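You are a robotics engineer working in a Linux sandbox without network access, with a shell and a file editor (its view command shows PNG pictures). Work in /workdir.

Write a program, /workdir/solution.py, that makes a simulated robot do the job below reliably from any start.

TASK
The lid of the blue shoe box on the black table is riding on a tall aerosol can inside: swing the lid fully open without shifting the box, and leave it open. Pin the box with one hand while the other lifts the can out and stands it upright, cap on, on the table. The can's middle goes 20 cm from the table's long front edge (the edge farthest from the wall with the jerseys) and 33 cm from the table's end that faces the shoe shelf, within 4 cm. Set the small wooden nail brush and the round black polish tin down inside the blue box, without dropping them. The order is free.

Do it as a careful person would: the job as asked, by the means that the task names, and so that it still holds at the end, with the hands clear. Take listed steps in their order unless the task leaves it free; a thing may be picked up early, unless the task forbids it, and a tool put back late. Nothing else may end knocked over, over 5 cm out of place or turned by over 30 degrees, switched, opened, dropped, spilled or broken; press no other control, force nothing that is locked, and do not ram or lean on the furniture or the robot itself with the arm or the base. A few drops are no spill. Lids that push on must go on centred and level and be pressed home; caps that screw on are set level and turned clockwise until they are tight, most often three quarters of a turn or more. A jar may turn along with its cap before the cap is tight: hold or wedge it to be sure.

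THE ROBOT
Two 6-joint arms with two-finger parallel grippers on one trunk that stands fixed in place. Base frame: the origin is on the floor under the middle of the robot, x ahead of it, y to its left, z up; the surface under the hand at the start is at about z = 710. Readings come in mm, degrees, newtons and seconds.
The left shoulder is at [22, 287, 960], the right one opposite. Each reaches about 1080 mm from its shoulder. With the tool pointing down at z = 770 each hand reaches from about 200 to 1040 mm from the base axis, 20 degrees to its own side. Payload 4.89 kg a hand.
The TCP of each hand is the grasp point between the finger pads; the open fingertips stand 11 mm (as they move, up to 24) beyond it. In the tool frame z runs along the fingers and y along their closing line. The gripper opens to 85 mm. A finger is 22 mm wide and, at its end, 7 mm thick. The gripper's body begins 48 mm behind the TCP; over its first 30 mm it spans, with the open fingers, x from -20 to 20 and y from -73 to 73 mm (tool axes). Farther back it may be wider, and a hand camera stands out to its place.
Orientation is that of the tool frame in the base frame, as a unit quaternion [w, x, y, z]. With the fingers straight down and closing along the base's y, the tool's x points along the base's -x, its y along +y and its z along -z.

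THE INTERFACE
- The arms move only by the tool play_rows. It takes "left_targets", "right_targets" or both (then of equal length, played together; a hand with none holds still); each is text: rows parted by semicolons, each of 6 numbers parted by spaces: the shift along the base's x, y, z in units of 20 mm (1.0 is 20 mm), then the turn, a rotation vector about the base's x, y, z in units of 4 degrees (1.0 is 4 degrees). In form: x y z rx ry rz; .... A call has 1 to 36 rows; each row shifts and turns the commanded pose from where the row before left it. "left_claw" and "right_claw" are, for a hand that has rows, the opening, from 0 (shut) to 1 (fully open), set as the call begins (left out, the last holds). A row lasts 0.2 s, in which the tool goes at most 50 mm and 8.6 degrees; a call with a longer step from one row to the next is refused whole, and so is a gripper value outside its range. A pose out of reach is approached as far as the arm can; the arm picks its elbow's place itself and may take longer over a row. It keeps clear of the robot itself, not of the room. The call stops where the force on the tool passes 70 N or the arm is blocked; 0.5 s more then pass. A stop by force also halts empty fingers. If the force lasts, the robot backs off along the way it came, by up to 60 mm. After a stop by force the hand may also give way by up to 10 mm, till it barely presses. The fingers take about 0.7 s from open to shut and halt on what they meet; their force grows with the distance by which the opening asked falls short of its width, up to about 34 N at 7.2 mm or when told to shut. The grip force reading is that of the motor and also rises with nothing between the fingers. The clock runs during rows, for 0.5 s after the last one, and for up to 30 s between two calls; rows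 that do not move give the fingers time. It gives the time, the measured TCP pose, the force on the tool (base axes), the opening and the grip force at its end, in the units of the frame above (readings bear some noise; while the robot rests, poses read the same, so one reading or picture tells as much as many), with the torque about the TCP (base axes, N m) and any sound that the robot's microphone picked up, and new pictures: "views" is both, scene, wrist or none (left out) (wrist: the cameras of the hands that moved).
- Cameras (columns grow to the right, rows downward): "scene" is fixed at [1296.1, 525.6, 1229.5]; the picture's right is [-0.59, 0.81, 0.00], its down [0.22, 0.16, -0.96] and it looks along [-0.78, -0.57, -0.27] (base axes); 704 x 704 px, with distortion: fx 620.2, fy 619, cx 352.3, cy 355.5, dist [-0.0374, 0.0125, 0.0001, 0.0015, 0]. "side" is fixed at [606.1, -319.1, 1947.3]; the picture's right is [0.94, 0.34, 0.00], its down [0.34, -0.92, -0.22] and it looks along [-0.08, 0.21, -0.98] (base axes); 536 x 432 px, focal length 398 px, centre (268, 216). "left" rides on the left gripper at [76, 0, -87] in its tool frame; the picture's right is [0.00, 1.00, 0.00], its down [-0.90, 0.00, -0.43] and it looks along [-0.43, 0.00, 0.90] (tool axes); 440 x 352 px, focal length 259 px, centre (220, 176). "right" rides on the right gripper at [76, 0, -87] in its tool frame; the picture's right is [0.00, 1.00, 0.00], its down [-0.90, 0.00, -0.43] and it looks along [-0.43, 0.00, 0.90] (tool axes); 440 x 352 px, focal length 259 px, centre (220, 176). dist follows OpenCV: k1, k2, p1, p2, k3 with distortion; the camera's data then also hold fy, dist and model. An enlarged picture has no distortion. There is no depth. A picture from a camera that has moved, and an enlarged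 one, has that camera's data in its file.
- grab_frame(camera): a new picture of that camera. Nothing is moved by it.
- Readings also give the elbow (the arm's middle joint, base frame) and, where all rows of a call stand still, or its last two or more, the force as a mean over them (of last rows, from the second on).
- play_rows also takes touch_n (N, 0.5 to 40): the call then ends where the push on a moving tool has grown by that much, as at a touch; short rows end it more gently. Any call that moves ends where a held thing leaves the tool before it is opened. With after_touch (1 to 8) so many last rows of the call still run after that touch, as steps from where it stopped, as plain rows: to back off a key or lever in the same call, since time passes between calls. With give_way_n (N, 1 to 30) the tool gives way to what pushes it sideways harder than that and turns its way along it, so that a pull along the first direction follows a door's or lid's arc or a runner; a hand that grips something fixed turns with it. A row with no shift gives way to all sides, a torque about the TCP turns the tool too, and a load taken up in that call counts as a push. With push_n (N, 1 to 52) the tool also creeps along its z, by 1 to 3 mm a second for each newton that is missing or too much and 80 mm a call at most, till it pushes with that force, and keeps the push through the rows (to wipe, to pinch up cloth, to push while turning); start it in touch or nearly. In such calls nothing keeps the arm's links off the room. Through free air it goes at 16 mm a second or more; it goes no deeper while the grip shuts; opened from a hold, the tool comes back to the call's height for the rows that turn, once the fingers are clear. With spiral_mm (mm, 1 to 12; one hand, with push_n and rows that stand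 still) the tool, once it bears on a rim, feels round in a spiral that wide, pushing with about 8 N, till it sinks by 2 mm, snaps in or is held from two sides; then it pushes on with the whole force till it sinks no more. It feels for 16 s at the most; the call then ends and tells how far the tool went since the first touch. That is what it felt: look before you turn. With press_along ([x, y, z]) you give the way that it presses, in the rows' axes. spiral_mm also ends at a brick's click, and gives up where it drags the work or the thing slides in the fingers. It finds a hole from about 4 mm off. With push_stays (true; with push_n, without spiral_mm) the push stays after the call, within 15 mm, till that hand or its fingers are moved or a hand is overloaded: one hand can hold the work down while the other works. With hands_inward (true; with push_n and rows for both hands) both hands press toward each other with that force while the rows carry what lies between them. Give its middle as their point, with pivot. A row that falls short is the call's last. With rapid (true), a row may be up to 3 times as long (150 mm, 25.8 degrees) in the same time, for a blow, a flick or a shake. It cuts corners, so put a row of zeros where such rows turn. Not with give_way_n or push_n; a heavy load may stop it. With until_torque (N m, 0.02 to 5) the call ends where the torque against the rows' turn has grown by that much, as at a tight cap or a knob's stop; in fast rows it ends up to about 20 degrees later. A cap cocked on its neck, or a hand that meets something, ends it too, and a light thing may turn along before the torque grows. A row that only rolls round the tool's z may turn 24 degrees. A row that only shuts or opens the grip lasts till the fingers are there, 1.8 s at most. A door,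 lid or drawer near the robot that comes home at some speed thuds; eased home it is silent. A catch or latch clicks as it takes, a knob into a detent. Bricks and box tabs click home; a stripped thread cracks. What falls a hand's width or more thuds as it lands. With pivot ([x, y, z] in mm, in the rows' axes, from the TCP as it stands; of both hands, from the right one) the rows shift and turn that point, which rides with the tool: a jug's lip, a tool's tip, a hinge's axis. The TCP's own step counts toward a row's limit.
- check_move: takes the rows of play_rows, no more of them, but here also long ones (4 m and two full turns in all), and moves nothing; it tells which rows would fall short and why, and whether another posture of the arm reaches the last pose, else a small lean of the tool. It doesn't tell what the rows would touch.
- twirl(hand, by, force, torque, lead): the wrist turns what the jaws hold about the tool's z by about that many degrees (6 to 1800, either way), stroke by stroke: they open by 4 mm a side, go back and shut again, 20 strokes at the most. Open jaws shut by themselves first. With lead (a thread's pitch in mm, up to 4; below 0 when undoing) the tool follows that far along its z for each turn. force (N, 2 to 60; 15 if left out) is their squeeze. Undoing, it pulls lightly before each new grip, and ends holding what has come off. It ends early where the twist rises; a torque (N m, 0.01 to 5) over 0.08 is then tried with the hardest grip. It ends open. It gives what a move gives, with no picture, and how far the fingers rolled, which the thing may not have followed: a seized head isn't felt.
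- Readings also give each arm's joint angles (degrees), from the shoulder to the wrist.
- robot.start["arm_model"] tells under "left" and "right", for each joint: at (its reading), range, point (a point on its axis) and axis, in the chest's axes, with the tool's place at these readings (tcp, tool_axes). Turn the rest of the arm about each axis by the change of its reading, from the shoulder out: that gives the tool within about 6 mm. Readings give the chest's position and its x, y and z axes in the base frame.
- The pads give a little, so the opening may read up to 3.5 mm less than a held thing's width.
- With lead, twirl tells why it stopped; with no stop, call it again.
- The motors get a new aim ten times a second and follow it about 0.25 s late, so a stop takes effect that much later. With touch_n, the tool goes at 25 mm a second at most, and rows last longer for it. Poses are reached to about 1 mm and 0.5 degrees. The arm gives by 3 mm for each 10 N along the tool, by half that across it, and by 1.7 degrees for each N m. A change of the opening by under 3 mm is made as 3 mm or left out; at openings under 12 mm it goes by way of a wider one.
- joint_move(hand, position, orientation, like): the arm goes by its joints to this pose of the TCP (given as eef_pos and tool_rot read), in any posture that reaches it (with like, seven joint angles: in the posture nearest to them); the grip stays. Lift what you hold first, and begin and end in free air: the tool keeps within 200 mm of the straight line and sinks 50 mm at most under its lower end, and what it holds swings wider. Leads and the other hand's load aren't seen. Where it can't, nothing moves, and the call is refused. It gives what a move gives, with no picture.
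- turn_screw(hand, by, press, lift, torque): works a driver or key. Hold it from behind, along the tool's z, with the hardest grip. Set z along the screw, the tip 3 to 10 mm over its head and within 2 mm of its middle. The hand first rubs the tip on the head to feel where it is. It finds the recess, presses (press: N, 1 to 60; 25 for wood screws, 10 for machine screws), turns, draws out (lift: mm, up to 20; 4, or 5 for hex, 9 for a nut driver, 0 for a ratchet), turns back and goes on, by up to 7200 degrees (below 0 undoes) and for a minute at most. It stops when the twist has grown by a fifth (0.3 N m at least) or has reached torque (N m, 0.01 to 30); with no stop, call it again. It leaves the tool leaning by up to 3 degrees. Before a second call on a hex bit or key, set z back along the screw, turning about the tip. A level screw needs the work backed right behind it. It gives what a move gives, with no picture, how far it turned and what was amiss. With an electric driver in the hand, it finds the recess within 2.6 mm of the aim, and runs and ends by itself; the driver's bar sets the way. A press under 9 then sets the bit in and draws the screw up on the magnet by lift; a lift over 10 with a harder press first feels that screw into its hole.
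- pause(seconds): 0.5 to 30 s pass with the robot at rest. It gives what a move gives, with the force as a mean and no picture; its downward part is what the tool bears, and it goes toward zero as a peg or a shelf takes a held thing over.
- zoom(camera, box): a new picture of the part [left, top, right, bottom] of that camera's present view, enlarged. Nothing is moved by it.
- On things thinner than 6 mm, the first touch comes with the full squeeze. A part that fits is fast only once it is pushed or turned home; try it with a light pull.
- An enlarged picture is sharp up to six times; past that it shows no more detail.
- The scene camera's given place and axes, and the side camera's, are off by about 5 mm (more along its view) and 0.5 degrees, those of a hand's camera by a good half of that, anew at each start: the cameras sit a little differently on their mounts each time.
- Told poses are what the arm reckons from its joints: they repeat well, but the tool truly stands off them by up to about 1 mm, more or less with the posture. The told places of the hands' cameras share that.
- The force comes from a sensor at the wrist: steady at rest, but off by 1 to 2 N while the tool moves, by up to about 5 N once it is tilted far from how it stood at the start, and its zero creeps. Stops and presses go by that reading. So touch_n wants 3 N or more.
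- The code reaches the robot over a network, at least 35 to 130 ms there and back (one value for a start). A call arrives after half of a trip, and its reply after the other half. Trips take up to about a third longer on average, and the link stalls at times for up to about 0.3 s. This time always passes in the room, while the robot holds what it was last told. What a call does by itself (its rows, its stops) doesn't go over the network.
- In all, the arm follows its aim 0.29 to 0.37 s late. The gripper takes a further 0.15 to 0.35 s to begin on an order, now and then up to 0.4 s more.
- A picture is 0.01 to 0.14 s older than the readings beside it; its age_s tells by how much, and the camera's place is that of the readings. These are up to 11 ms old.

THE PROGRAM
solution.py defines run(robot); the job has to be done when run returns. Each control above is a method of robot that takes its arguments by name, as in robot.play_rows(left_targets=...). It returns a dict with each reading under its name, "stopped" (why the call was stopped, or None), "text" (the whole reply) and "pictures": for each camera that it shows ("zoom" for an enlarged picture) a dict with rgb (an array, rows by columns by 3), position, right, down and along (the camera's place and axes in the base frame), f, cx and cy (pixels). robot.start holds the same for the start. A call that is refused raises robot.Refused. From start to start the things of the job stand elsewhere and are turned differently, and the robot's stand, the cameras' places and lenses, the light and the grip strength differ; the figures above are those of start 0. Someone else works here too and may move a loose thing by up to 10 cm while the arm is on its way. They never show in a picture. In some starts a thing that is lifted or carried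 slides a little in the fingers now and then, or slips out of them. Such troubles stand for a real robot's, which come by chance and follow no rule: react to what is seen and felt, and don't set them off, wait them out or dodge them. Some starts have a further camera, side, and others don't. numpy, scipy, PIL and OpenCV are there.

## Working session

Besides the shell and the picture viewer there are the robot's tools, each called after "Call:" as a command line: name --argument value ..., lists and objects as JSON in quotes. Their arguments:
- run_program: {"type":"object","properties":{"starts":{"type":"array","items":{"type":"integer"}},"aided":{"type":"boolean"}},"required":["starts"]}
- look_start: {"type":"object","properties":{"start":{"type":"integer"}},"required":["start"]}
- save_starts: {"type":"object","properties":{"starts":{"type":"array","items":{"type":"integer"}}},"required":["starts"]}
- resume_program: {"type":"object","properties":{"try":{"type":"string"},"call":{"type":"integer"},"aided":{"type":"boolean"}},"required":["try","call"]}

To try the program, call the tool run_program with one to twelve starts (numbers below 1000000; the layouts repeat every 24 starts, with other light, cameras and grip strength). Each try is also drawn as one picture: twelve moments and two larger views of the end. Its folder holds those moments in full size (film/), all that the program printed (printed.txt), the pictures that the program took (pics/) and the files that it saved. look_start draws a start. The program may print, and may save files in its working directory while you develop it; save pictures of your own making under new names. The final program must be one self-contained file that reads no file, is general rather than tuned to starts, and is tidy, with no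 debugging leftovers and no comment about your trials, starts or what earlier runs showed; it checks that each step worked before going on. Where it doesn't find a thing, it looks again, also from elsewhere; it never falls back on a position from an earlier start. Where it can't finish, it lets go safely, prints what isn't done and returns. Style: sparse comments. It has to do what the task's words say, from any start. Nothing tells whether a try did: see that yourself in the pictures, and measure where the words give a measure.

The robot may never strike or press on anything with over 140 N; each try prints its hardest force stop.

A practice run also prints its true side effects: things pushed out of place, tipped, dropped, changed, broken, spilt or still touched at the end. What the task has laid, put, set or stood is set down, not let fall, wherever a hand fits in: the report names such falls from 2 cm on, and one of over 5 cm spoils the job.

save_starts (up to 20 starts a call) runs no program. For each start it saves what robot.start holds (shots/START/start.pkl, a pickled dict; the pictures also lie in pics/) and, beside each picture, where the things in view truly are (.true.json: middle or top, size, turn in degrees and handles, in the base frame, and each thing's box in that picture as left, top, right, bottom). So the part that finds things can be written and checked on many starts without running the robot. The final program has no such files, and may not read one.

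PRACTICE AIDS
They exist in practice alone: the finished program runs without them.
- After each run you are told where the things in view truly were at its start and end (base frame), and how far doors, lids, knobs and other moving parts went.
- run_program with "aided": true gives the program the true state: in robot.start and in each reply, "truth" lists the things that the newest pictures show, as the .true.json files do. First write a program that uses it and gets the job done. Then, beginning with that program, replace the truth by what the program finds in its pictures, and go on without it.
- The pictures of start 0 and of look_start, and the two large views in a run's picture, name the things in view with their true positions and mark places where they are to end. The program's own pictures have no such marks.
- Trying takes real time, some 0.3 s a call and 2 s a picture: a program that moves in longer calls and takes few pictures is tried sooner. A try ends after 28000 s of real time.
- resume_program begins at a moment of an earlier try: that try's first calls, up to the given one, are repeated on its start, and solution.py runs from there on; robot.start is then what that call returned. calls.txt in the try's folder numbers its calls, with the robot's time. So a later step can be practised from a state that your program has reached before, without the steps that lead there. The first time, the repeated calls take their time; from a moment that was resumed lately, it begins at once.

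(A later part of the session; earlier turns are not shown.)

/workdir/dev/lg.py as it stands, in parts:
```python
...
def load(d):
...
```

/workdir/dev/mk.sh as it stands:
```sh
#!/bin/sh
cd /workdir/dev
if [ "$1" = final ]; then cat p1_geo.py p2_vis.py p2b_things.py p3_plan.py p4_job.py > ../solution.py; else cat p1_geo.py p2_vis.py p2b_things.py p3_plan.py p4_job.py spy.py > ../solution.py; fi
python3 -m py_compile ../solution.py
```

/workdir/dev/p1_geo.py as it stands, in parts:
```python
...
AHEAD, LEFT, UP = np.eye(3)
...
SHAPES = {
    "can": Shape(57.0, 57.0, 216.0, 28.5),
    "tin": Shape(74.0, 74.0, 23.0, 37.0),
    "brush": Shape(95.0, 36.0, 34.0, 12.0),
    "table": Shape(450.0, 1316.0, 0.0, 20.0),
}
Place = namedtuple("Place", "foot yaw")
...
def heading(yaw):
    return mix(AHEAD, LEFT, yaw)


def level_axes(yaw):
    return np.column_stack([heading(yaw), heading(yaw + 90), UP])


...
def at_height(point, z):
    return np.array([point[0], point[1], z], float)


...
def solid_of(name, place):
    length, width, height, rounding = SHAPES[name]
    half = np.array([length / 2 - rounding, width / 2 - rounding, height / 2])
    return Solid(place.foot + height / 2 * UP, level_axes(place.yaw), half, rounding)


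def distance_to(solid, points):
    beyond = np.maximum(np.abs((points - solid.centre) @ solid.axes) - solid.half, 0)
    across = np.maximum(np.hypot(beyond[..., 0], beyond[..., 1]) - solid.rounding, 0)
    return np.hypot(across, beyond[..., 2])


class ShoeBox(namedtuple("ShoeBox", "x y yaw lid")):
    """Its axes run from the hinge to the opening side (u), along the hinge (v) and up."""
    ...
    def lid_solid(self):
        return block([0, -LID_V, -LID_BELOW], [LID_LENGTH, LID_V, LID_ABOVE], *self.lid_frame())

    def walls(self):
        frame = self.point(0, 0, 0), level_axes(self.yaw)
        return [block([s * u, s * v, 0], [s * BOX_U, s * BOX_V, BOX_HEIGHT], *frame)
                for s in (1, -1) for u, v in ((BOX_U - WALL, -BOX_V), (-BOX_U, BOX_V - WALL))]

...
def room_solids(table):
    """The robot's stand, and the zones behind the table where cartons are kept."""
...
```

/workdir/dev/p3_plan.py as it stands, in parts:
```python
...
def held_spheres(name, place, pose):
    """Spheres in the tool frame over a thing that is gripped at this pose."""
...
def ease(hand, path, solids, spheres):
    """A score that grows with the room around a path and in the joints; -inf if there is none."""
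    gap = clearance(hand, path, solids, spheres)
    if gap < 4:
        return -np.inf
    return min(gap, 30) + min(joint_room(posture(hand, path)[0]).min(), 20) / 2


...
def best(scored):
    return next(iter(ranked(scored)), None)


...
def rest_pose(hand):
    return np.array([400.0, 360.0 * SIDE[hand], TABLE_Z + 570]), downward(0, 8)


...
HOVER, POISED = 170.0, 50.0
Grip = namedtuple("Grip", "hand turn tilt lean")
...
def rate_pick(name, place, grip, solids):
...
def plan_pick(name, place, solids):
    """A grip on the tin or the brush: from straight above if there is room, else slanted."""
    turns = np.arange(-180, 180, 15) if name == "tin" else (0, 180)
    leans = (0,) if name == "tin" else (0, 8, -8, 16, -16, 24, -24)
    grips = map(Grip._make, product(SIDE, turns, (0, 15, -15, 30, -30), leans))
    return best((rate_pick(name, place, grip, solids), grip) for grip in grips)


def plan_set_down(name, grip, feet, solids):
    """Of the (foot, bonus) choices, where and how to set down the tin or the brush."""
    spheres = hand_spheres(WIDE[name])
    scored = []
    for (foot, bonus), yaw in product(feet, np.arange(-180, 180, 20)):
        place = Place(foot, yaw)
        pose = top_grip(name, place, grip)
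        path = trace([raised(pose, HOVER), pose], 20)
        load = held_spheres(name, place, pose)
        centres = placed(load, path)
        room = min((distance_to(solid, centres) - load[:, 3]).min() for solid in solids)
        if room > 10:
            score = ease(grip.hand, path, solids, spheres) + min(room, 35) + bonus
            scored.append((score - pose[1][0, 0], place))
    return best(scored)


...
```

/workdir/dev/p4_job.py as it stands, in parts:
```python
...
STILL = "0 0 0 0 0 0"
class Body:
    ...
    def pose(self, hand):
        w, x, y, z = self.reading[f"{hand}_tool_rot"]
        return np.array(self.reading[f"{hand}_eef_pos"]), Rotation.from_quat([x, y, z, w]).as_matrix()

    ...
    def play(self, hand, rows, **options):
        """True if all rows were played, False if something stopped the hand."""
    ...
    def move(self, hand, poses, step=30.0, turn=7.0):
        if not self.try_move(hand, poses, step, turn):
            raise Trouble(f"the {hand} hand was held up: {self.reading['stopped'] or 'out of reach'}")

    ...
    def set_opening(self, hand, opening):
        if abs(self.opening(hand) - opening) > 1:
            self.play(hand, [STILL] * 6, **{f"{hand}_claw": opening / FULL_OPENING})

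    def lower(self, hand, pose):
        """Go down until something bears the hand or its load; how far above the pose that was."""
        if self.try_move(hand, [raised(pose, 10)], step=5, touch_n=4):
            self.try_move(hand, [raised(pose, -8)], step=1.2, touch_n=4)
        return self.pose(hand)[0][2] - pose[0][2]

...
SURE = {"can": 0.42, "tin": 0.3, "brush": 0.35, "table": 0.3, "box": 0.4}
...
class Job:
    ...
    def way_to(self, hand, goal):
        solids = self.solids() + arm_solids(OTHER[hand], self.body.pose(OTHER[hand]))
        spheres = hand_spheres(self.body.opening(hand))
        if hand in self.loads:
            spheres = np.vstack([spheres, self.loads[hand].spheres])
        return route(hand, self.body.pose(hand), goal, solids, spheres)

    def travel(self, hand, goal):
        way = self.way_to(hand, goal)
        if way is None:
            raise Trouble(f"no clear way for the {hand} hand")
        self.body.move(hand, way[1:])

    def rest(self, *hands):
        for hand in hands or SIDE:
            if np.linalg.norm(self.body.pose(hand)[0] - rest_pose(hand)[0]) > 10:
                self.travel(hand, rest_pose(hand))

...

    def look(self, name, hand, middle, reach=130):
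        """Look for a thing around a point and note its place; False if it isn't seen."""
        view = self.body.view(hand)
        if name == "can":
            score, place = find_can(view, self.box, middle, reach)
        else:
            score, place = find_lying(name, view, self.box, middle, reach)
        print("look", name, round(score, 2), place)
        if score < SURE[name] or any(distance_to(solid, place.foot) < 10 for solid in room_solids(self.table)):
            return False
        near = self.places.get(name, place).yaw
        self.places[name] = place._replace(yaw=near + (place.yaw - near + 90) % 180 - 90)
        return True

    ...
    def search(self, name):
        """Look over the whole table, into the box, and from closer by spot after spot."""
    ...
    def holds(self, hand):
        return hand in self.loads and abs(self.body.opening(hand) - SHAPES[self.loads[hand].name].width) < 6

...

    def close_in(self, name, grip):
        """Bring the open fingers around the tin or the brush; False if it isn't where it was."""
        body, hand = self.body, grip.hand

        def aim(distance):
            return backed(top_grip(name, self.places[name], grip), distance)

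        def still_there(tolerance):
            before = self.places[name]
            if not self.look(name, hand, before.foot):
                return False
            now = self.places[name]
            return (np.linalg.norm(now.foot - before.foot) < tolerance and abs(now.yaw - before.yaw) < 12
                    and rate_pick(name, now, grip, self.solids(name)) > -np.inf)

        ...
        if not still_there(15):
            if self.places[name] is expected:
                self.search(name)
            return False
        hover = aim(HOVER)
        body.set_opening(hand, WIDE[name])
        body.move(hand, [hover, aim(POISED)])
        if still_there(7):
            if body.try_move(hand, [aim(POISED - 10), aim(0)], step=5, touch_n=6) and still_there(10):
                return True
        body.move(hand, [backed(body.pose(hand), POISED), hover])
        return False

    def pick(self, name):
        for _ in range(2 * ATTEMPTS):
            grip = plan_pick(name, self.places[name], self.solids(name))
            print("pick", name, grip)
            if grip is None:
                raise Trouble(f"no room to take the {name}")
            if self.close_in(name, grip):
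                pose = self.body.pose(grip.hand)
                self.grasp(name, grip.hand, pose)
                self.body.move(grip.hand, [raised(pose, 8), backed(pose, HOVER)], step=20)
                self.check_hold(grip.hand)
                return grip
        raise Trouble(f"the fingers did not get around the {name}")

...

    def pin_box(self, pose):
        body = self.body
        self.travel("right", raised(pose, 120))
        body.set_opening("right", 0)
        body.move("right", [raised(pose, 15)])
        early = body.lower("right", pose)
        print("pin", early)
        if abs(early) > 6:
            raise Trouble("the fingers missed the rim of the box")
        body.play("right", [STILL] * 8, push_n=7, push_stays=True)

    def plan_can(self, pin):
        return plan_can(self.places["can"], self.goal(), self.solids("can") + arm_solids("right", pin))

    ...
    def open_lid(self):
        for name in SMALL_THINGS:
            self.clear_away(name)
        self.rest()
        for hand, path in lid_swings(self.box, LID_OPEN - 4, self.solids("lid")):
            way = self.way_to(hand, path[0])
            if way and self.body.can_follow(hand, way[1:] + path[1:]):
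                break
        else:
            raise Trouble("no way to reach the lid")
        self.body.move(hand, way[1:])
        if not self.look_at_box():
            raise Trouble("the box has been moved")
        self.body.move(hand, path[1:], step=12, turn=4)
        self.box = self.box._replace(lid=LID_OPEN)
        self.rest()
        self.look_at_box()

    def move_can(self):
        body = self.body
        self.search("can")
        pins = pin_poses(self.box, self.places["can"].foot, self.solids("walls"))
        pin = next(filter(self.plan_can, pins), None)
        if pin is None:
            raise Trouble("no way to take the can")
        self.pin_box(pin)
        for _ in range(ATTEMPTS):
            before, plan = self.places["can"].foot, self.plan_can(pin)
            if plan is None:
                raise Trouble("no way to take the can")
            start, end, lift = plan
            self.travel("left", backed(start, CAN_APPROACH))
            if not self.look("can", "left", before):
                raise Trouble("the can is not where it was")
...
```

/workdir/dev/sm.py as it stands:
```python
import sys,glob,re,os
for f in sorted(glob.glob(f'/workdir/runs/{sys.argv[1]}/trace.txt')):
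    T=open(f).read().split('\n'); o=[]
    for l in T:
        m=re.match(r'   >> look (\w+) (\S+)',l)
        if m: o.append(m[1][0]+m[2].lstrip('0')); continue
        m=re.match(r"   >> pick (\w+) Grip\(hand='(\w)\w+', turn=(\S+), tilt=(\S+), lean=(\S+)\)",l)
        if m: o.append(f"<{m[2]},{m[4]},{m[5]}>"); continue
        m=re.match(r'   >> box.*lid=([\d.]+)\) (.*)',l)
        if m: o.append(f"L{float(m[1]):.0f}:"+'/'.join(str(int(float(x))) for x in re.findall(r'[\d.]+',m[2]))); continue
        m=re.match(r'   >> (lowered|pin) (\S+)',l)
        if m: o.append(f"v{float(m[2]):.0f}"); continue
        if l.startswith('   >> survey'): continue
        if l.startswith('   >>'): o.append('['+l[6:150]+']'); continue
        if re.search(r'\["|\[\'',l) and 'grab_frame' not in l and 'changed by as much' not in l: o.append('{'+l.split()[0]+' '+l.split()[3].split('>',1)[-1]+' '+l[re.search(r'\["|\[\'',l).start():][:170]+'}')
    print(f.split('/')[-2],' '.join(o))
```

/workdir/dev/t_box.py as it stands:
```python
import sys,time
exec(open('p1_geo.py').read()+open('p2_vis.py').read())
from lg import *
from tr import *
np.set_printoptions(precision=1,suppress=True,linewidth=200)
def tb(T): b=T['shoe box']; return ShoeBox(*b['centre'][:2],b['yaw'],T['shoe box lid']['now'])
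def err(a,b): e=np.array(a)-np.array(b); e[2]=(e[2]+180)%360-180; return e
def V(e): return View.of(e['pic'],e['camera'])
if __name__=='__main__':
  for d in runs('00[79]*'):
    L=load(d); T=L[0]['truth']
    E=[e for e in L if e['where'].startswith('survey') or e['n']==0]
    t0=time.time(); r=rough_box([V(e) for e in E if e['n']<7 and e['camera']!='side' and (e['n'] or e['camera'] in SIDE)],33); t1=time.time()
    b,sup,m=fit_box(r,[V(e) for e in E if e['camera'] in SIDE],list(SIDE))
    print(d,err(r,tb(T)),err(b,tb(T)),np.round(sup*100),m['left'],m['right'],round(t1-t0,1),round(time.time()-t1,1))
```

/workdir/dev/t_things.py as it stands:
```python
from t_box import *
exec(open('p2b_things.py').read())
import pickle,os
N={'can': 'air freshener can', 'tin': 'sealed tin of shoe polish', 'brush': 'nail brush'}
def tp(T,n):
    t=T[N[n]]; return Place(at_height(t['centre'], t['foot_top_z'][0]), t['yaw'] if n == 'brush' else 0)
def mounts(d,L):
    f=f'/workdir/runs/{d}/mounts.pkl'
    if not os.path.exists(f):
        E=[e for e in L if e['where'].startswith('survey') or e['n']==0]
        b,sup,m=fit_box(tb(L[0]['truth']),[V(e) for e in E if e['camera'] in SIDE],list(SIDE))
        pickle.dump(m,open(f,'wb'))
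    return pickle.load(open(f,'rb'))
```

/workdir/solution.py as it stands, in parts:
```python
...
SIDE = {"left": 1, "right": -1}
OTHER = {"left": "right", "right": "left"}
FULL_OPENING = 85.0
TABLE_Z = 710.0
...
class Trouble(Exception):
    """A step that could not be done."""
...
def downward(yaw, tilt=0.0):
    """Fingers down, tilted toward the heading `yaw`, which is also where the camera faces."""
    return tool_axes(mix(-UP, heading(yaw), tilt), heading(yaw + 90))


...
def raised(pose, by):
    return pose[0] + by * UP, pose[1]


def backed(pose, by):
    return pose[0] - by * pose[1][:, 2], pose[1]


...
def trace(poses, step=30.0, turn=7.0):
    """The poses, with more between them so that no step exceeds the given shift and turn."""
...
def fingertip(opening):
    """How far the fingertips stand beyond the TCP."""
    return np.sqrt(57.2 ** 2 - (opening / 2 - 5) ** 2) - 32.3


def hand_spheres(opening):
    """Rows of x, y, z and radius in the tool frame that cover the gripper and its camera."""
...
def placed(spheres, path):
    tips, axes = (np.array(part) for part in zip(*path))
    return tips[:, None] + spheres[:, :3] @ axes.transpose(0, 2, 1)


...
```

Call:
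run_program --starts '[2419,2422,2423,2401,2403,2404,2414,2420]'

```text
start 2419: the program ran to its end; ended at 302 s after 112 calls; force stops 0; side effects: none; picture: runs/012_start2419/film.png
truly, at the start (base frame, mm): shoe box lid middle [668.0, 81.0, 896.0], turned to 33.3 degrees (shut 0.0, open 165.0); shoe box middle [670.0, 84.0, 769.0], turned 57.0 degrees; air freshener can middle [706.0, 138.0, 810.0], turned 147.0 degrees; black table middle [1065.0, 50.0, 355.0], turned -90.0 degrees; nail brush middle [815.0, -379.0, 727.0], turned 92.0 degrees; blue shoe box top [670.0, 84.0, 713.0], turned 57.0 degrees; sealed tin of shoe polish middle [688.0, -212.0, 721.0], turned 67.0 degrees; lid middle [706.0, 138.0, 903.0], turned 147.0 degrees
truly, at the end (base frame, mm): shoe box lid middle [541.0, -113.0, 867.0], turned to 165.0 degrees (shut 0.0, open 165.0); shoe box middle [670.0, 84.0, 769.0], turned 57.0 degrees; air freshener can middle [606.0, 375.0, 807.0], turned 147.0 degrees; black table middle [1065.0, 50.0, 355.0], turned -90.0 degrees; nail brush middle [611.0, 124.0, 730.0], turned -60.0 degrees; blue shoe box top [670.0, 84.0, 713.0], turned 57.0 degrees; sealed tin of shoe polish middle [729.0, 46.0, 724.0], turned 63.0 degrees; lid middle [606.0, 375.0, 900.0], turned 147.0 degrees
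truly, parts that move: shoe box lid turns from 0 (shut) to 165 (open) degrees: 33.3 at the start, 33.3 to 165 on the way, 165 at the end; front short carton flap turns from 0 (shut) to 160 (open) degrees: -0 at the start, -0 to -0 on the way, -0 at the end; left long carton flap turns from 0 (shut) to 160 (open) degrees: 0 at the start, 0 to 0 on the way, 0 at the end; shoe box lid turns from 0 (shut) to 165 (open) degrees: 165 at the start, 165 to 165 on the way, 165 at the end; shoe box lid turns from 0 (shut) to 165 (open) degrees: -0 at the start, -0 to -0 on the way, -0 at the end; shoe box lid turns from 0 (shut) to 165 (open) degrees: 165 at the start, 165 to 165 on the way, 165 at the end; right long carton flap turns from 0 (shut) to 160 (open) degrees: 0 at the start, 0 to 0 on the way, 0 at the end

start 2422: the program ran to its end; ended at 253 s after 91 calls; force stops 0; side effects: none; picture: runs/012_start2422/film.png
truly, at the start (base frame, mm): shoe box lid middle [686.0, 32.0, 896.0], turned to 33.3 degrees (shut 0.0, open 165.0); shoe box middle [690.0, 32.0, 769.0], turned -3.0 degrees; air freshener can middle [755.0, 29.0, 810.0], turned 87.0 degrees; black table middle [1015.0, 0.0, 355.0], turned -90.0 degrees; nail brush middle [811.0, -252.0, 727.0], turned -72.0 degrees; blue shoe box top [690.0, 32.0, 713.0], turned -3.0 degrees; sealed tin of shoe polish middle [723.0, -352.0, 721.0], turned -92.0 degrees
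truly, at the end (base frame, mm): shoe box lid middle [455.0, 43.0, 867.0], turned to 165.0 degrees (shut 0.0, open 165.0); shoe box middle [690.0, 32.0, 769.0], turned -3.0 degrees; air freshener can middle [560.0, 328.0, 807.0], turned 87.0 degrees; black table middle [1015.0, 0.0, 355.0], turned -90.0 degrees; nail brush middle [694.0, 103.0, 730.0], turned -120.0 degrees; blue shoe box top [690.0, 32.0, 713.0], turned -3.0 degrees; sealed tin of shoe polish middle [687.0, -39.0, 724.0], turned -153.0 degrees; lid middle [560.0, 328.0, 900.0], turned 87.0 degrees
truly, parts that move: shoe box lid turns from 0 (shut) to 165 (open) degrees: 33.3 at the start, 33.3 to 165 on the way, 165 at the end; shoe box lid turns from 0 (shut) to 165 (open) degrees: 33.3 at the start, 33.3 to 165 on the way, 165 at the end; shoe box lid turns from 0 (shut) to 165 (open) degrees: -0 at the start, -0 to -0 on the way, -0 at the end; front short carton flap turns from 0 (shut) to 160 (open) degrees: -0 at the start, -0 to -0 on the way, -0 at the end; left long carton flap turns from 0 (shut) to 160 (open) degrees: 0 at the start, 0 to 0 on the way, 0 at the end; right long carton flap turns from 0 (shut) to 160 (open) degrees: 0 at the start, 0 to 0 on the way, 0 at the end

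start 2423: the program ran to its end; ended at 242 s after 91 calls; force stops 0; side effects: none; picture: runs/012_start2423/film.png
truly, at the start (base frame, mm): shoe box lid middle [672.0, -33.0, 896.0], turned to 33.3 degrees (shut 0.0, open 165.0); shoe box middle [676.0, -33.0, 769.0], turned -3.0 degrees; air freshener can middle [741.0, -37.0, 810.0], turned 87.0 degrees; black table middle [1015.0, 0.0, 355.0], turned -90.0 degrees; nail brush middle [721.0, -386.0, 727.0], turned -161.0 degrees; sealed tin of shoe polish middle [678.0, -268.0, 721.0], turned -164.0 degrees; lid middle [741.0, -37.0, 903.0], turned 87.0 degrees
truly, at the end (base frame, mm): shoe box lid middle [441.0, -19.0, 867.0], turned to 165.0 degrees (shut 0.0, open 165.0); shoe box middle [676.0, -33.0, 769.0], turned -3.0 degrees; air freshener can middle [560.0, 329.0, 807.0], turned 87.0 degrees; black table middle [1015.0, 0.0, 355.0], turned -90.0 degrees; nail brush middle [672.0, -104.0, 730.0], turned 120.0 degrees; blue shoe box top [676.0, -33.0, 713.0], turned -3.0 degrees; sealed tin of shoe polish middle [680.0, 37.0, 724.0], turned -125.0 degrees; lid middle [560.0, 329.0, 900.0], turned 87.0 degrees
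truly, parts that move: shoe box lid turns from 0 (shut) to 165 (open) degrees: 33.3 at the start, 33.3 to 165 on the way, 165 at the end; shoe box lid turns from 0 (shut) to 165 (open) degrees: 33.3 at the start, 33.3 to 33.3 on the way, 33.3 at the end; shoe box lid turns from 0 (shut) to 165 (open) degrees: -0 at the start, -0 to -0 on the way, -0 at the end; shoe box lid turns from 0 (shut) to 165 (open) degrees: 165 at the start, 165 to 165 on the way, 165 at the end; left long carton flap turns from 0 (shut) to 160 (open) degrees: 0 at the start, 0 to 0 on the way, 0 at the end; right long carton flap turns from 0 (shut) to 160 (open) degrees: 0 at the start, 0 to 0 on the way, 0 at the end

start 2401: the program ran to its end; ended at 336 s after 123 calls; force stops 0; side effects: none; picture: runs/012_start2401/film.png
truly, at the start (base frame, mm): shoe box lid middle [612.0, -34.0, 896.0], turned to 33.3 degrees (shut 0.0, open 165.0); shoe box middle [613.0, -30.0, 769.0], turned 74.0 degrees; air freshener can middle [630.0, 33.0, 810.0], turned 164.0 degrees; black table middle [1015.0, -50.0, 355.0], turned -90.0 degrees; nail brush middle [738.0, -307.0, 727.0], turned 169.0 degrees; sealed tin of shoe polish middle [711.0, -464.0, 721.0], turned 58.0 degrees; lid middle [630.0, 33.0, 903.0], turned 164.0 degrees
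truly, at the end (base frame, mm): shoe box lid middle [551.0, -257.0, 867.0], turned to 165.0 degrees (shut 0.0, open 165.0); shoe box middle [614.0, -30.0, 769.0], turned 75.0 degrees; air freshener can middle [556.0, 273.0, 807.0], turned 165.0 degrees; black table middle [1015.0, -50.0, 355.0], turned -90.0 degrees; nail brush middle [547.0, -14.0, 730.0], turned -40.0 degrees; blue shoe box top [614.0, -30.0, 713.0], turned 75.0 degrees; sealed tin of shoe polish middle [676.0, -52.0, 724.0], turned 79.0 degrees; lid middle [556.0, 273.0, 900.0], turned 165.0 degrees
truly, parts that move: shoe box lid turns from 0 (shut) to 165 (open) degrees: 33.3 at the start, 33.3 to 165 on the way, 165 at the end; front short carton flap turns from 0 (shut) to 160 (open) degrees: -0 at the start, -0 to -0 on the way, -0 at the end; right long carton flap turns from 0 (shut) to 160 (open) degrees: 0 at the start, 0 to 0 on the way, 0 at the end; left long carton flap turns from 0 (shut) to 160 (open) degrees: 0 at the start, 0 to 0 on the way, 0 at the end; shoe box lid turns from 0 (shut) to 165 (open) degrees: 165 at the start, 165 to 165 on the way, 165 at the end; shoe box lid turns from 0 (shut) to 165 (open) degrees: -0 at the start, -0 to -0 on the way, -0 at the end; shoe box lid turns from 0 (shut) to 165 (open) degrees: 165 at the start, 165 to 165 on the way, 165 at the end

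start 2403: the program ran to its end; ended at 258 s after 98 calls; force stops 0; side effects: none; picture: runs/012_start2403/film.png
truly, at the start (base frame, mm): shoe box lid middle [692.0, 7.0, 896.0], turned to 33.3 degrees (shut 0.0, open 165.0); shoe box middle [696.0, 8.0, 769.0], turned 6.0 degrees; air freshener can middle [761.0, 15.0, 810.0], turned 96.0 degrees; black table middle [1065.0, -50.0, 355.0], turned -90.0 degrees; nail brush middle [782.0, -251.0, 727.0], turned 61.0 degrees; sealed tin of shoe polish middle [731.0, -444.0, 721.0], turned 57.0 degrees; lid middle [761.0, 15.0, 903.0], turned 96.0 degrees
truly, at the end (base frame, mm): shoe box lid middle [462.0, -16.0, 867.0], turned to 165.0 degrees (shut 0.0, open 165.0); shoe box middle [696.0, 8.0, 769.0], turned 6.0 degrees; air freshener can middle [606.0, 278.0, 807.0], turned 96.0 degrees; black table middle [1065.0, -50.0, 355.0], turned -90.0 degrees; nail brush middle [691.0, 80.0, 730.0], turned 60.0 degrees; blue shoe box top [696.0, 8.0, 713.0], turned 6.0 degrees; sealed tin of shoe polish middle [704.0, -64.0, 724.0], turned -3.0 degrees; lid middle [606.0, 278.0, 900.0], turned 96.0 degrees
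truly, parts that move: shoe box lid turns from 0 (shut) to 165 (open) degrees: 33.3 at the start, 33.3 to 165 on the way, 165 at the end; front short carton flap turns from 0 (shut) to 160 (open) degrees: -0 at the start, -0 to -0 on the way, -0 at the end; left long carton flap turns from 0 (shut) to 160 (open) degrees: 0 at the start, 0 to 0 on the way, 0 at the end; right long carton flap turns from 0 (shut) to 160 (open) degrees: 0 at the start, 0 to 0 on the way, 0 at the end; shoe box lid turns from 0 (shut) to 165 (open) degrees: 165 at the start, 165 to 165 on the way, 165 at the end; shoe box lid turns from 0 (shut) to 165 (open) degrees: -0 at the start, -0 to -0 on the way, -0 at the end

start 2404: the program ran to its end; ended at 587 s after 334 calls; force stops 0; side effects: none; picture: runs/012_start2404/film.png
truly, at the start (base frame, mm): shoe box lid middle [695.0, 73.0, 896.0], turned to 33.3 degrees (shut 0.0, open 165.0); shoe box middle [696.0, 77.0, 769.0], turned 79.0 degrees; air freshener can middle [708.0, 141.0, 810.0], turned 169.0 degrees; black table middle [1015.0, 0.0, 355.0], turned -90.0 degrees; nail brush middle [665.0, -415.0, 727.0], turned -68.0 degrees; sealed tin of shoe polish middle [678.0, -235.0, 721.0], turned -34.0 degrees; lid middle [708.0, 141.0, 903.0], turned 169.0 degrees
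truly, at the end (base frame, mm): shoe box lid middle [651.0, -154.0, 867.0], turned to 165.0 degrees (shut 0.0, open 165.0); shoe box middle [696.0, 77.0, 769.0], turned 79.0 degrees; air freshener can middle [558.0, 328.0, 807.0], turned 169.0 degrees; black table middle [1015.0, 0.0, 355.0], turned -90.0 degrees; nail brush middle [771.0, 60.0, 730.0], turned 40.0 degrees; blue shoe box top [696.0, 77.0, 713.0], turned 79.0 degrees; sealed tin of shoe polish middle [610.0, -442.0, 722.0], turned -34.0 degrees; lid middle [558.0, 328.0, 900.0], turned 169.0 degrees
truly, parts that move: shoe box lid turns from 0 (shut) to 165 (open) degrees: 33.3 at the start, 33.3 to 165 on the way, 165 at the end; front short carton flap turns from 0 (shut) to 160 (open) degrees: -0 at the start, -0 to -0 on the way, -0 at the end; shoe box lid turns from 0 (shut) to 165 (open) degrees: 165 at the start, 165 to 165 on the way, 165 at the end; shoe box lid turns from 0 (shut) to 165 (open) degrees: -0 at the start, -0 to -0 on the way, -0 at the end; right long carton flap turns from 0 (shut) to 160 (open) degrees: 0 at the start, 0 to 0 on the way, 0 at the end; left long carton flap turns from 0 (shut) to 160 (open) degrees: 0 at the start, 0 to 0 on the way, 0 at the end
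Trying again, as the fingers did not get around the tin.
Trying again, as the fingers did not get around the tin.
Trying again, as the fingers did not get around the tin.
Trying again, as the fingers did not get around the tin.
Not done: the tin is not in the box.

start 2414: the program ran to its end; ended at 294 s after 108 calls; force stops 0; side effects: none; picture: runs/012_start2414/film.png
truly, at the start (base frame, mm): shoe box lid middle [715.0, 28.0, 896.0], turned to 33.3 degrees (shut 0.0, open 165.0); shoe box middle [711.0, 29.0, 769.0], turned 172.0 degrees; air freshener can middle [647.0, 38.0, 810.0], turned -98.0 degrees; black table middle [1015.0, 0.0, 355.0], turned -90.0 degrees; nail brush middle [849.0, -251.0, 727.0], turned 95.0 degrees; blue shoe box top [711.0, 29.0, 713.0], turned 172.0 degrees; sealed tin of shoe polish middle [685.0, -423.0, 721.0], turned -132.0 degrees; lid middle [647.0, 38.0, 903.0], turned -98.0 degrees
truly, at the end (base frame, mm): shoe box lid middle [941.0, -5.0, 875.0], turned to 161.5 degrees (shut 0.0, open 165.0); shoe box middle [711.0, 28.0, 769.0], turned 172.0 degrees; air freshener can middle [559.0, 326.0, 807.0], turned -98.0 degrees; black table middle [1015.0, 0.0, 355.0], turned -90.0 degrees; nail brush middle [701.0, -41.0, 730.0], turned -60.0 degrees; blue shoe box top [711.0, 28.0, 713.0], turned 172.0 degrees; sealed tin of shoe polish middle [721.0, 99.0, 724.0], turned -92.0 degrees; lid middle [559.0, 326.0, 900.0], turned -98.0 degrees
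truly, parts that move: shoe box lid turns from 0 (shut) to 165 (open) degrees: 33.3 at the start, 33.3 to 161.5 on the way, 161.5 at the end; front short carton flap turns from 0 (shut) to 160 (open) degrees: -0 at the start, -0 to -0 on the way, -0 at the end; left long carton flap turns from 0 (shut) to 160 (open) degrees: 0 at the start, 0 to 0.1 on the way, 0.1 at the end; right long carton flap turns from 0 (shut) to 160 (open) degrees: 0 at the start, 0 to 0 on the way, 0 at the end; shoe box lid turns from 0 (shut) to 165 (open) degrees: 33.3 at the start, 33.3 to 129.9 on the way, 129.9 at the end; shoe box lid turns from 0 (shut) to 165 (open) degrees: -0 at the start, -0 to -0 on the way, -0 at the end; shoe box lid turns from 0 (shut) to 165 (open) degrees: 161.5 at the start, 161.4 to 161.5 on the way, 161.5 at the end

start 2420: the program ran to its end; ended at 294 s after 108 calls; force stops 0; side effects: none; picture: runs/012_start2420/film.png
truly, at the start (base frame, mm): shoe box lid middle [651.0, 38.0, 896.0], turned to 33.3 degrees (shut 0.0, open 165.0); shoe box middle [648.0, 40.0, 769.0], turned 154.0 degrees; air freshener can middle [590.0, 69.0, 810.0], turned -116.0 degrees; black table middle [1015.0, 0.0, 355.0], turned -90.0 degrees; nail brush middle [692.0, -235.0, 727.0], turned 14.0 degrees; sealed tin of shoe polish middle [623.0, -389.0, 721.0], turned -98.0 degrees; lid middle [590.0, 69.0, 903.0], turned -116.0 degrees
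truly, at the end (base frame, mm): shoe box lid middle [859.0, -64.0, 867.0], turned to 165.0 degrees (shut 0.0, open 165.0); shoe box middle [648.0, 40.0, 769.0], turned 154.0 degrees; air freshener can middle [560.0, 325.0, 807.0], turned -117.0 degrees; black table middle [1015.0, 0.0, 355.0], turned -90.0 degrees; nail brush middle [617.0, -22.0, 730.0], turned -80.0 degrees; blue shoe box top [648.0, 40.0, 713.0], turned 154.0 degrees; sealed tin of shoe polish middle [676.0, 101.0, 724.0], turned -79.0 degrees; lid middle [560.0, 325.0, 900.0], turned -117.0 degrees
truly, parts that move: shoe box lid turns from 0 (shut) to 165 (open) degrees: 33.3 at the start, 33.3 to 165 on the way, 165 at the end; front short carton flap turns from 0 (shut) to 160 (open) degrees: -0 at the start, -0 to -0 on the way, -0 at the end; right long carton flap turns from 0 (shut) to 160 (open) degrees: 0 at the start, 0 to 0 on the way, 0 at the end; left long carton flap turns from 0 (shut) to 160 (open) degrees: 0 at the start, 0 to 0 on the way, 0 at the end; shoe box lid turns from 0 (shut) to 165 (open) degrees: 165 at the start, 165 to 165 on the way, 165 at the end; shoe box lid turns from 0 (shut) to 165 (open) degrees: -0 at the start, -0 to -0 on the way, -0 at the end
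```

```bash
cd /workdir; python3 dev/sm.py '012*' | cut -c1-520; grep -n -A22 "pack>bring>pick>close_in>travel" runs/012_start2404/trace.txt | head -24 | cut -c1-190
```

```text
012_start2401 t.77 <r,0,0> t.82 t.64 t.35 v1 t.79 b.55 <r,0,0> b.72 b.7 b.61 v1 b.73 L34:82/80/82/74 L165:75/76/74/72 c.85 v-1 c.61 v-0 c.61 t.78 <r,0,0> t.82 t.65 t.35 v1 t.82 b.67 <r,0,0> b.73 b.7 b.53 v0 b.5 L165:79/76/77/62 c.75
012_start2403 t.81 b.51 L33:84/79/83/52 L167:78/83/78/84 c.91 v-1 c.7 v1 c.66 t.81 <r,0,0> t.77 t.71 t.37 v0 t.82 b.48 <r,0,0> b.74 b.73 b.32 <r,0,0> b.74 b.71 b.47 v1 b.53 L167:76/84/76/84 c.51
012_start2404 t.84 <r,0,0> t.89 t.76 t.3 v0 t.84 b.54 L34:83/85/84/73 L165:87/78/87/78 c.82 v-1 c.68 v-0 c.67 t.83 <r,0,0> t.72 t.68 t.27 <r,0,0> t.81 t.69 t.25 <r,0,0> t.73 t.69 t.25 <r,0,0> t.81 t.7 t.26 <r,0,0> t.71 t.71 t.27 <r,0,0> t.76 t.69 t.24 <r,0,0> t.76 t.71 t.27 <r,0,0> t.74 t.7 t.28 [Trying again, as the fingers did not get around the tin.] L165:91/76/90/76 t.78 <r,0,0> t.86 t.69 t.25 <r,0,0> t.73 t.68 t.26 <r,0,0> t.72 t.7 t.25 <r,0,0> t.74 t.71 t.26 <r,0,0> t.76 t.71 t.25 <r,0,0> t.75 t.71 t.28 <r,0,
012_start2414 t.81 b.43 <r,0,24> b.65 b.66 b.65 v1 b.76 L33:86/75/92/74 L163:90/83/90/82 c.81 v-1 c.75 v0 c.66 t.88 <r,0,0> t.81 t.74 t.37 v1 t.83 b.64 <r,0,0> b.75 b.76 b.61 v-0 b.57 L162:90/84/90/77 c.54
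012_start2419 t.85 <r,0,0> t.82 t.75 t.34 v0 t.82 b.44 [box ShoeBox(x=669.68, y=83.42, yaw=56.33, lid=-7.74) [59.6 74.2] [82.9 85.8]] L165:83/77/82/76 c.85 v-0 c.72 v0 c.78 t.57 <r,0,0> t.8 t.36 <r,0,0> t.81 t.65 t.39 v1 t.83 b.43 <r,0,0> b.73 b.72 b.59 v1 b.53 L165:88/76/88/77 c.59
012_start2420 t.74 b.58 <r,0,-24> b.7 b.7 b.68 v-0 b.74 L33:92/89/85/85 L167:95/64/95/65 c.84 v-0 c.78 v0 c.76 t.82 <r,0,0> t.82 t.73 t.38 v1 t.84 b.72 <r,0,0> b.75 b.7 b.67 v0 b.52 L167:95/64/95/64 c.46
012_start2422 t.78 b.5 L33:71/73/76/32 L167:73/85/71/87 c.88 v-2 c.68 v1 c.65 t.81 <r,0,0> t.8 t.72 t.36 v1 t.8 b.51 <r,0,0> b.74 b.69 b.66 v1 b.48 L167:82/82/82/85 c.54
012_start2423 t.8 b.54 L33:78/79/78/46 L167:82/83/83/86 c.86 v-1 c.68 v0 c.63 t.8 <r,15,0> t.82 t.71 t.32 v0 t.74 b.54 <r,0,0> b.71 b.71 b.63 v0 b.6 L166:75/81/73/86 c.52
91:71 t=196.3 play_rows pack>bring>pick>close_in>travel r [610.2, -443.1, 898.4] F[-0.2, -0.4, 0.8] w84.8  
92-72 t=196.3 grab_frame pack>bring>pick>close_in>still_there>look r [610.2, -443.1, 898.4] F[-0.2, -0.4, 0.8] w84.8 ['right'] 
93-   >> look tin 0.72 Place(foot=array([ 609.1, -441.4,  710. ]), yaw=0)
94-73 t=198.4 play_rows pack>bring>pick>close_in r [609.2, -441.6, 779.2] F[-0.1, -0.5, 1.1] w84.8  
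95-74 t=198.4 grab_frame pack>bring>pick>close_in>still_there>look r [609.2, -441.6, 779.2] F[-0.1, -0.5, 1.1] w84.8 ['right'] 
96-   >> look tin 0.68 Place(foot=array([ 607.8, -441.4,  710. ]), yaw=0)
97-75 t=201.6 play_rows pack>bring>pick>close_in r [607.9, -440.9, 728.4] F[-0.3, -0.4, 1.0] w84.8  
98-76 t=201.6 grab_frame pack>bring>pick>close_in>still_there>look r [607.9, -440.9, 728.4] F[-0.3, -0.4, 1.0] w84.8 ['right'] 
99-   >> look tin 0.27 Place(foot=array([ 607.8, -442.1,  710. ]), yaw=0)
100-77 t=204.1 play_rows pack>bring>pick>close_in r [608.8, -441.1, 898.9] F[0.3, -0.9, -0.2] w84.8  
101-   >> pick tin Grip(hand='right', turn=30, tilt=0, lean=0)
102:78 t=205.8 play_rows pack>bring>pick>close_in>travel r [607.7, -442.0, 898.6] F[-0.4, -0.9, 0.4] w84.8  
103-79 t=205.8 grab_frame pack>bring>pick>close_in>still_there>look r [607.7, -442.0, 898.6] F[-0.4, -0.9, 0.4] w84.8 ['right'] 
104-   >> look tin 0.81 Place(foot=array([ 609.1, -442.1,  710. ]), yaw=0)
105-80 t=207.9 play_rows pack>bring>pick>close_in r [609.6, -441.4, 778.4] F[-0.7, -0.3, 0.0] w84.8  
106-81 t=207.9 grab_frame pack>bring>pick>close_in>still_there>look r [609.6, -441.4, 778.4] F[-0.7, -0.3, 0.0] w84.8 ['right'] 
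107-   >> look tin 0.69 Place(foot=array([ 607.8, -441.4,  710. ]), yaw=0)
108-82 t=211.0 play_rows pack>bring>pick>close_in r [607.6, -442.3, 728.2] F[-0.5, -0.2, 0.6] w84.8  
109-83 t=211.0 grab_frame pack>bring>pick>close_in>still_there>look r [607.6, -442.3, 728.2] F[-0.5, -0.2, 0.6] w84.8 ['right'] 
110-   >> look tin 0.25 Place(foot=array([ 607.8, -442.1,  710. ]), yaw=0)
111-84 t=213.4 play_rows pack>bring>pick>close_in r [609.3, -441.6, 899.2] F[-0.1, -0.7, -0.1] w84.8  
112-   >> pick tin Grip(hand='right', turn=30, tilt=0, lean=0)
113:85 t=215.2 play_rows pack>bring>pick>close_in>travel r [608.1, -441.5, 898.1] F[0.1, -0.7, 0.2] w84.8  
114-86 t=215.2 grab_frame pack>bring>pick>close_in>still_there>look r [608.1, -441.5, 898.1] F[0.1, -0.7, 0.2] w84.8 ['right'] 
```

```bash
cd /workdir/dev; cat > t_mc.py <<'E'
from t_things import *
exec(open('p3_plan.py').read())
rng=np.random.default_rng(int(sys.argv[1]))
def layout(s):
    T={}
    for f in sorted(glob.glob(f'/workdir/shots/{s}/pics/*.true.json')):
        for t in json.load(open(f))['things']:
            if 'centre' in t and (t['name']!='shoe box' or abs(t['size'][0]-226)<2): T.setdefault(t['name'],t)
    b=T['shoe box']; t=T['black table']['centre']
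    return ShoeBox(*b['centre'][:2],b['yaw'],33.3),Place(np.array([t[0]-656+225,t[1],710.]),0),{n:tp(T,n) for n in ('tin','brush')}
def gap(solid,foot): return distance_to(solid,at_height(foot,solid.centre[2]))
def rim(name,p):
    L,W,H,r=SHAPES[name]; a=np.arange(0,360,15)[:,None]; d=heading(a)
    return p.foot+10*UP+(np.sign(np.round(d,6))*[L/2-r,W/2-r,0]+r*d)@level_axes(p.yaw).T
def feasible(name,q,S):
    turns = np.arange(-180, 180, 15) if name == "tin" else (0, 180)
    if any(rate_pick(name,q,Grip('right',t,0,0),S)>-np.inf for t in turns): return True
    return plan_pick(name,q,S) is not None
if __name__=='__main__':
  tot=0;bad=[]
  for s in range(24):
    box,table,P=layout(s)
    for name in P:
        other=[solid_of(n,p) for n,p in P.items() if n!=name]
        staged=gap(box._replace(lid=180).lid_solid(),P[name].foot)<=100
        b=box if staged else box._replace(lid=165)
        S=other+room_solids(table)+b.walls()+[b.lid_solid()]
        k=0
        while k<20:
            q=Place(P[name].foot+rng.uniform(45,100)*heading(rng.uniform(0,360)),P[name].yaw)
            g=[distance_to(x,rim(name,q)).min() for x in S]
            if min(g)<8 or b.holds(q.foot): continue
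            k+=1;tot+=1
            if not feasible(name,q,S): bad.append((s,name,int(np.argmin(g)),int(min(g)),int(gap(box._replace(lid=180).lid_solid(),q.foot))))
  print(tot,len(bad),bad)
E
time python3 t_mc.py 0
```

```text
960 44 [(0, 'brush', 4, 26, 119), (0, 'brush', 4, 25, 171), (2, 'brush', 6, 24, 99), (2, 'brush', 6, 22, 104), (3, 'brush', 5, 16, 235), (8, 'brush', 6, 20, 143), (8, 'brush', 6, 20, 83), (8, 'brush', 6, 21, 131), (8, 'brush', 6, 14, 166), (14, 'brush', 7, 13, 0), (14, 'brush', 4, 26, 166), (14, 'brush', 4, 19, 0), (14, 'brush', 4, 12, 35), (14, 'brush', 4, 13, 135), (14, 'brush', 4, 10, 140), (16, 'brush', 6, 18, 69), (16, 'brush', 6, 23, 37), (16, 'brush', 7, 24, 36), (16, 'brush', 7, 15, 28), (17, 'brush', 4, 32, 180), (17, 'brush', 4, 18, 158), (17, 'brush', 4, 31, 157), (17, 'brush', 4, 22, 161), (17, 'brush', 4, 22, 198), (17, 'brush', 4, 15, 193), (17, 'brush', 4, 8, 209), (18, 'brush', 4, 20, 377), (18, 'brush', 4, 24, 379), (18, 'brush', 4, 21, 369), (18, 'brush', 4, 14, 439), (18, 'brush', 4, 22, 378), (18, 'brush', 4, 20, 365), (18, 'brush', 4, 11, 385), (18, 'brush', 4, 11, 457), (18, 'brush', 4, 21, 376), (20, 'brush', 6, 9, 16), (20, 'brush', 7, 15, 31), (21, 'brush', 5, 13, 267), (22, 'brush', 4, 17, 317), (22, 'brush', 0, 20, 290), (22, 'brush', 4, 21, 287), (22, 'brush', 4, 14, 303), (22, 'brush', 0, 20, 281), (22, 'brush', 4, 12, 309)]
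real	0m16.400s
user	0m16.323s
sys	0m0.072s
```

```bash
cd /workdir/dev; python3 - <<'E'
s=open('p3_plan.py').read()
s=s.replace('''def plan_set_down(''','''def plan_slide(name, place, solids):
    """For a thing with no room for a grip: a hand and the poses between which it draws it out."""
    def room(shift):
        points = placed(load, [(place.foot + shift, np.eye(3))])[0]
        return min(np.min(distance_to(solid, points + height * UP) - load[:, 3])
                   for solid in solids for height in (0, 60, 120, 180))

    load = held_spheres(name, place, (place.foot, np.eye(3)))
    shifts = [by * heading(yaw) for by in (30, 50, 80, 120) for yaw in range(0, 360, 15)]
    shift = best((min(room(shift), 70) - np.linalg.norm(shift) / 5, shift) for shift in shifts
                 if min(room(part * shift) for part in (0.2, 0.4, 0.6, 0.8)) > min(room(0) - 1, 10))
    if shift is None:
        return None
    scored = []
    for hand, yaw, tilt in product(SIDE, range(-180, 180, 15), (0, 12, -12, 25, -25, 45, -45)):
        start = backed((place.foot + SHAPES[name].height * UP, downward(yaw, tilt)), fingertip(0))
        start = raised(start, 11 * abs(start[1][2, 0]))
        end = start[0] + shift, start[1]
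        path = trace([backed(start, HOVER), start, end, backed(end, HOVER)], 20)
        scored.append((ease(hand, path, solids, hand_spheres(0)) - abs(tilt), (hand, start, end)))
    return best(scored)


def plan_set_down(''',1)
open('p3_plan.py','w').write(s)

s=open('p4_job.py').read()
s=s.replace('''    def pick(self, name):''','''    def slide_out(self, name):
        """Draw a thing out of a tight place with the fingertips on its top."""
        body = self.body
        plan = plan_slide(name, self.places[name], self.solids(name))
        if plan is None:
            raise Trouble(f"there is no room to take the {name}")
        hand, start, end = plan
        self.rest(OTHER[hand])
        self.bear_down(hand, start, 5)
        rows = body.rows(hand, [(at_height(end[0], body.pose(hand)[0][2]), end[1])], 5, 1)
        body.play(hand, rows + [STILL], push_n=5, press_along=[0, 0, -1])
        body.move(hand, [raised(end, 10), backed(end, HOVER)], step=20)
        body.set_opening(hand, FULL_OPENING)
        if not self.look(name, hand, at_height(end[0], TABLE_Z)):
            self.search(name)

    def pick(self, name):''')
s=s.replace('''            if grip is None:
                raise Trouble(f"no room to take the {name}")
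            if self.close_in(name, grip):''','''            if grip is None:
                self.slide_out(name)
            elif self.close_in(name, grip):''')
a=s.index('    def pin_box'); b=s.index('    def plan_can(self')
s=s[:a]+s[b:]
s=s.replace('''    def close_in(self''','''    def bear_down(self, hand, pose, force):
        """Set the shut fingers on something and leave them pressing on it."""
        body = self.body
        self.travel(hand, backed(pose, 120))
        body.set_opening(hand, 0)
        body.move(hand, [backed(pose, 20)])
        early = body.lower(hand, pose)
        print("pin", early)
        if abs(early) > 6:
            raise Trouble(f"the {hand} fingers did not land where they should")
        body.play(hand, [STILL] * 8, push_n=force, press_along=[0, 0, -1], push_stays=True)

    def close_in(self''')
s=s.replace('self.pin_box(pin)','self.bear_down("right", pin, 7)')
s=s.replace('def look(self, name, hand, middle, reach=130):','def look(self, name, hand, middle, reach=130, in_sight=1.0):').replace('if score < SURE[name] or any','if score < in_sight * SURE[name] or any')
s=s.replace('def still_there(tolerance):','def still_there(tolerance, in_sight=1.0):').replace('if not self.look(name, hand, before.foot):\n                return False','if not self.look(name, hand, before.foot, in_sight=in_sight):\n                return False').replace('still_there(10)','still_there(10, 0.3)')
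s=s.replace('''            raise Trouble("the box has been moved")
''','''            raise Trouble("the box has been moved")
        self.travel(hand, path[0])
''')
s=s.replace('''    def travel(self, hand, goal):
        way = self.way_to(hand, goal)
''','''    def travel(self, hand, goal):
        if len(trace([self.body.pose(hand), goal], 3, 1)) == 2:
            return
        way = self.way_to(hand, goal)
''').replace('''            if np.linalg.norm(self.body.pose(hand)[0] - rest_pose(hand)[0]) > 10:
                self.travel(hand, rest_pose(hand))''','''            self.travel(hand, rest_pose(hand))''')
open('p4_job.py','w').write(s)
E
cat > x_slide.py <<'E'

_pp = plan_pick; _seen = set()
def plan_pick(name, place, solids):
    if name not in _seen:
        _seen.add(name); return None
    return _pp(name, place, solids)
E
./mk.sh; cat x_slide.py >> ../solution.py
```

```text
(no output)
```

Call:
run_program --starts '[18]' --aided true

```text
start 18: the program ran to its end; ended at 298 s after 112 calls; force stops 0; side effects: none; picture: runs/013_start18/film.png
truly, at the start (base frame, mm): shoe box lid middle [662.0, 109.0, 896.0], turned to 33.3 degrees (shut 0.0, open 165.0); shoe box middle [666.0, 108.0, 769.0], turned -19.0 degrees; air freshener can middle [728.0, 87.0, 810.0], turned 71.0 degrees; black table middle [1015.0, 50.0, 355.0], turned -90.0 degrees; nail brush middle [833.0, -203.0, 727.0], turned -97.0 degrees; blue shoe box top [666.0, 108.0, 713.0], turned -19.0 degrees; sealed tin of shoe polish middle [661.0, -234.0, 721.0], turned 8.0 degrees
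truly, at the end (base frame, mm): shoe box lid middle [443.0, 183.0, 867.0], turned to 165.0 degrees (shut 0.0, open 165.0); shoe box middle [666.0, 108.0, 769.0], turned -19.0 degrees; air freshener can middle [558.0, 375.0, 807.0], turned 72.0 degrees; black table middle [1015.0, 50.0, 355.0], turned -90.0 degrees; nail brush middle [723.0, 166.0, 730.0], turned -80.0 degrees; blue shoe box top [666.0, 108.0, 713.0], turned -19.0 degrees; sealed tin of shoe polish middle [643.0, 40.0, 724.0], turned -73.0 degrees; lid middle [558.0, 375.0, 900.0], turned 72.0 degrees
truly, parts that move: shoe box lid turns from 0 (shut) to 165 (open) degrees: 33.3 at the start, 33.3 to 165 on the way, 165 at the end; shoe box lid turns from 0 (shut) to 165 (open) degrees: 33.3 at the start, 33.3 to 165 on the way, 165 at the end; shoe box lid turns from 0 (shut) to 165 (open) degrees: -0 at the start, -0 to -0 on the way, -0 at the end; front short carton flap turns from 0 (shut) to 160 (open) degrees: -0 at the start, -0 to -0 on the way, -0 at the end; left long carton flap turns from 0 (shut) to 160 (open) degrees: 0 at the start, 0 to 0 on the way, 0 at the end; right long carton flap turns from 0 (shut) to 160 (open) degrees: 0 at the start, 0 to 0 on the way, 0 at the end
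```

```bash
cd /workdir; python3 dev/sm.py '013*'; grep "slide_out" runs/013_start18/trace.txt | sed 's/pack>bring>pick>slide_out//; s/\["stopped[^]]*\]/TOUCH/' | cut -c1-170
```

```text
013_start18 t.76 b.45 L33:62/54/63/25 L165:81/74/81/74 c.85 v-1 c.67 v1 c.69 t.79 [pick tin None] v-1 t.68 <r,0,0> t.86 t.76 t.36 v1 t.67 b.44 [pick brush None] v-1 b.5 <r,0,16> b.71 b.66 b.61 v1 b.49 L165:83/76/82/76 c.67
57 t=157.3 play_rows >bear_down>travel r [660.7, -233.7, 878.6] F[0.2, -0.1, 0.2] w84.8  
58 t=160.1 play_rows >bear_down>set_opening r [660.7, -233.7, 878.5] F[0.2, -0.1, 0.1] w0.0  
59 t=161.8 play_rows >bear_down r [659.8, -233.6, 777.7] F[0.3, 0.0, 0.2] w0.0  
60 t=163.2 play_rows >bear_down>lower r [659.9, -233.2, 767.9] F[-0.1, 0.4, 0.1] w0.0  
61 t=166.5 play_rows >bear_down>lower r [660.1, -233.4, 756.7] F[0.2, 0.2, 0.7] w0.0 TOUCH {'tin': ((661, -234, 721), 7, 0)}
62 t=168.8 play_rows >bear_down r [660.0, -233.4, 756.7] F[-0.9, 0.1, 5.2] w0.0  
63 t=170.9 play_rows  r [689.6, -233.3, 756.8] F[-2.1, -0.4, 5.8] w0.0  {'tin': ((690, -234, 721), 7, 0)}
64 t=173.6 play_rows  r [689.8, -233.3, 925.4] F[0.0, 0.2, -0.4] w0.0  {'tin': ((690, -234, 722), 7, 0)}
65 t=176.3 play_rows >set_opening r [689.8, -233.3, 925.3] F[0.0, 0.1, -0.4] w85.2  
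66 t=176.3 grab_frame >look r [689.8, -233.3, 925.3] F[0.0, 0.1, -0.4] w85.2 ['right'] 
83 t=228.0 play_rows >bear_down>travel r [812.3, -203.4, 888.4] F[0.0, 0.1, 0.0] w85.2  
84 t=230.9 play_rows >bear_down>set_opening r [812.3, -203.5, 888.5] F[-0.2, 0.0, 0.0] w0.0  
85 t=232.6 play_rows >bear_down r [831.7, -202.2, 790.1] F[0.5, -0.3, 0.2] w0.0  
86 t=234.1 play_rows >bear_down>lower r [836.2, -201.7, 780.9] F[0.6, -0.2, 0.1] w0.0  
87 t=237.2 play_rows >bear_down>lower r [835.7, -201.8, 769.6] F[0.8, -0.1, 1.0] w0.0 TOUCH 
88 t=239.5 play_rows >bear_down r [835.7, -201.8, 769.6] F[0.2, -0.4, 4.2] w0.0  
89 t=241.6 play_rows  r [807.1, -201.3, 769.3] F[2.0, 0.2, 5.0] w0.0  {'brush': ((817, -203, 730), -97, 13)}
90 t=244.5 play_rows  r [769.3, -202.6, 934.7] F[0.7, -0.1, -0.6] w0.0  {'brush': ((823, -204, 727), -97, 0)}
91 t=247.4 play_rows >set_opening r [769.3, -202.6, 934.8] F[0.5, -0.1, -0.6] w85.2  
92 t=247.4 grab_frame >look r [769.3, -202.6, 934.8] F[0.5, -0.1, -0.6] w85.2 ['right'] 
```

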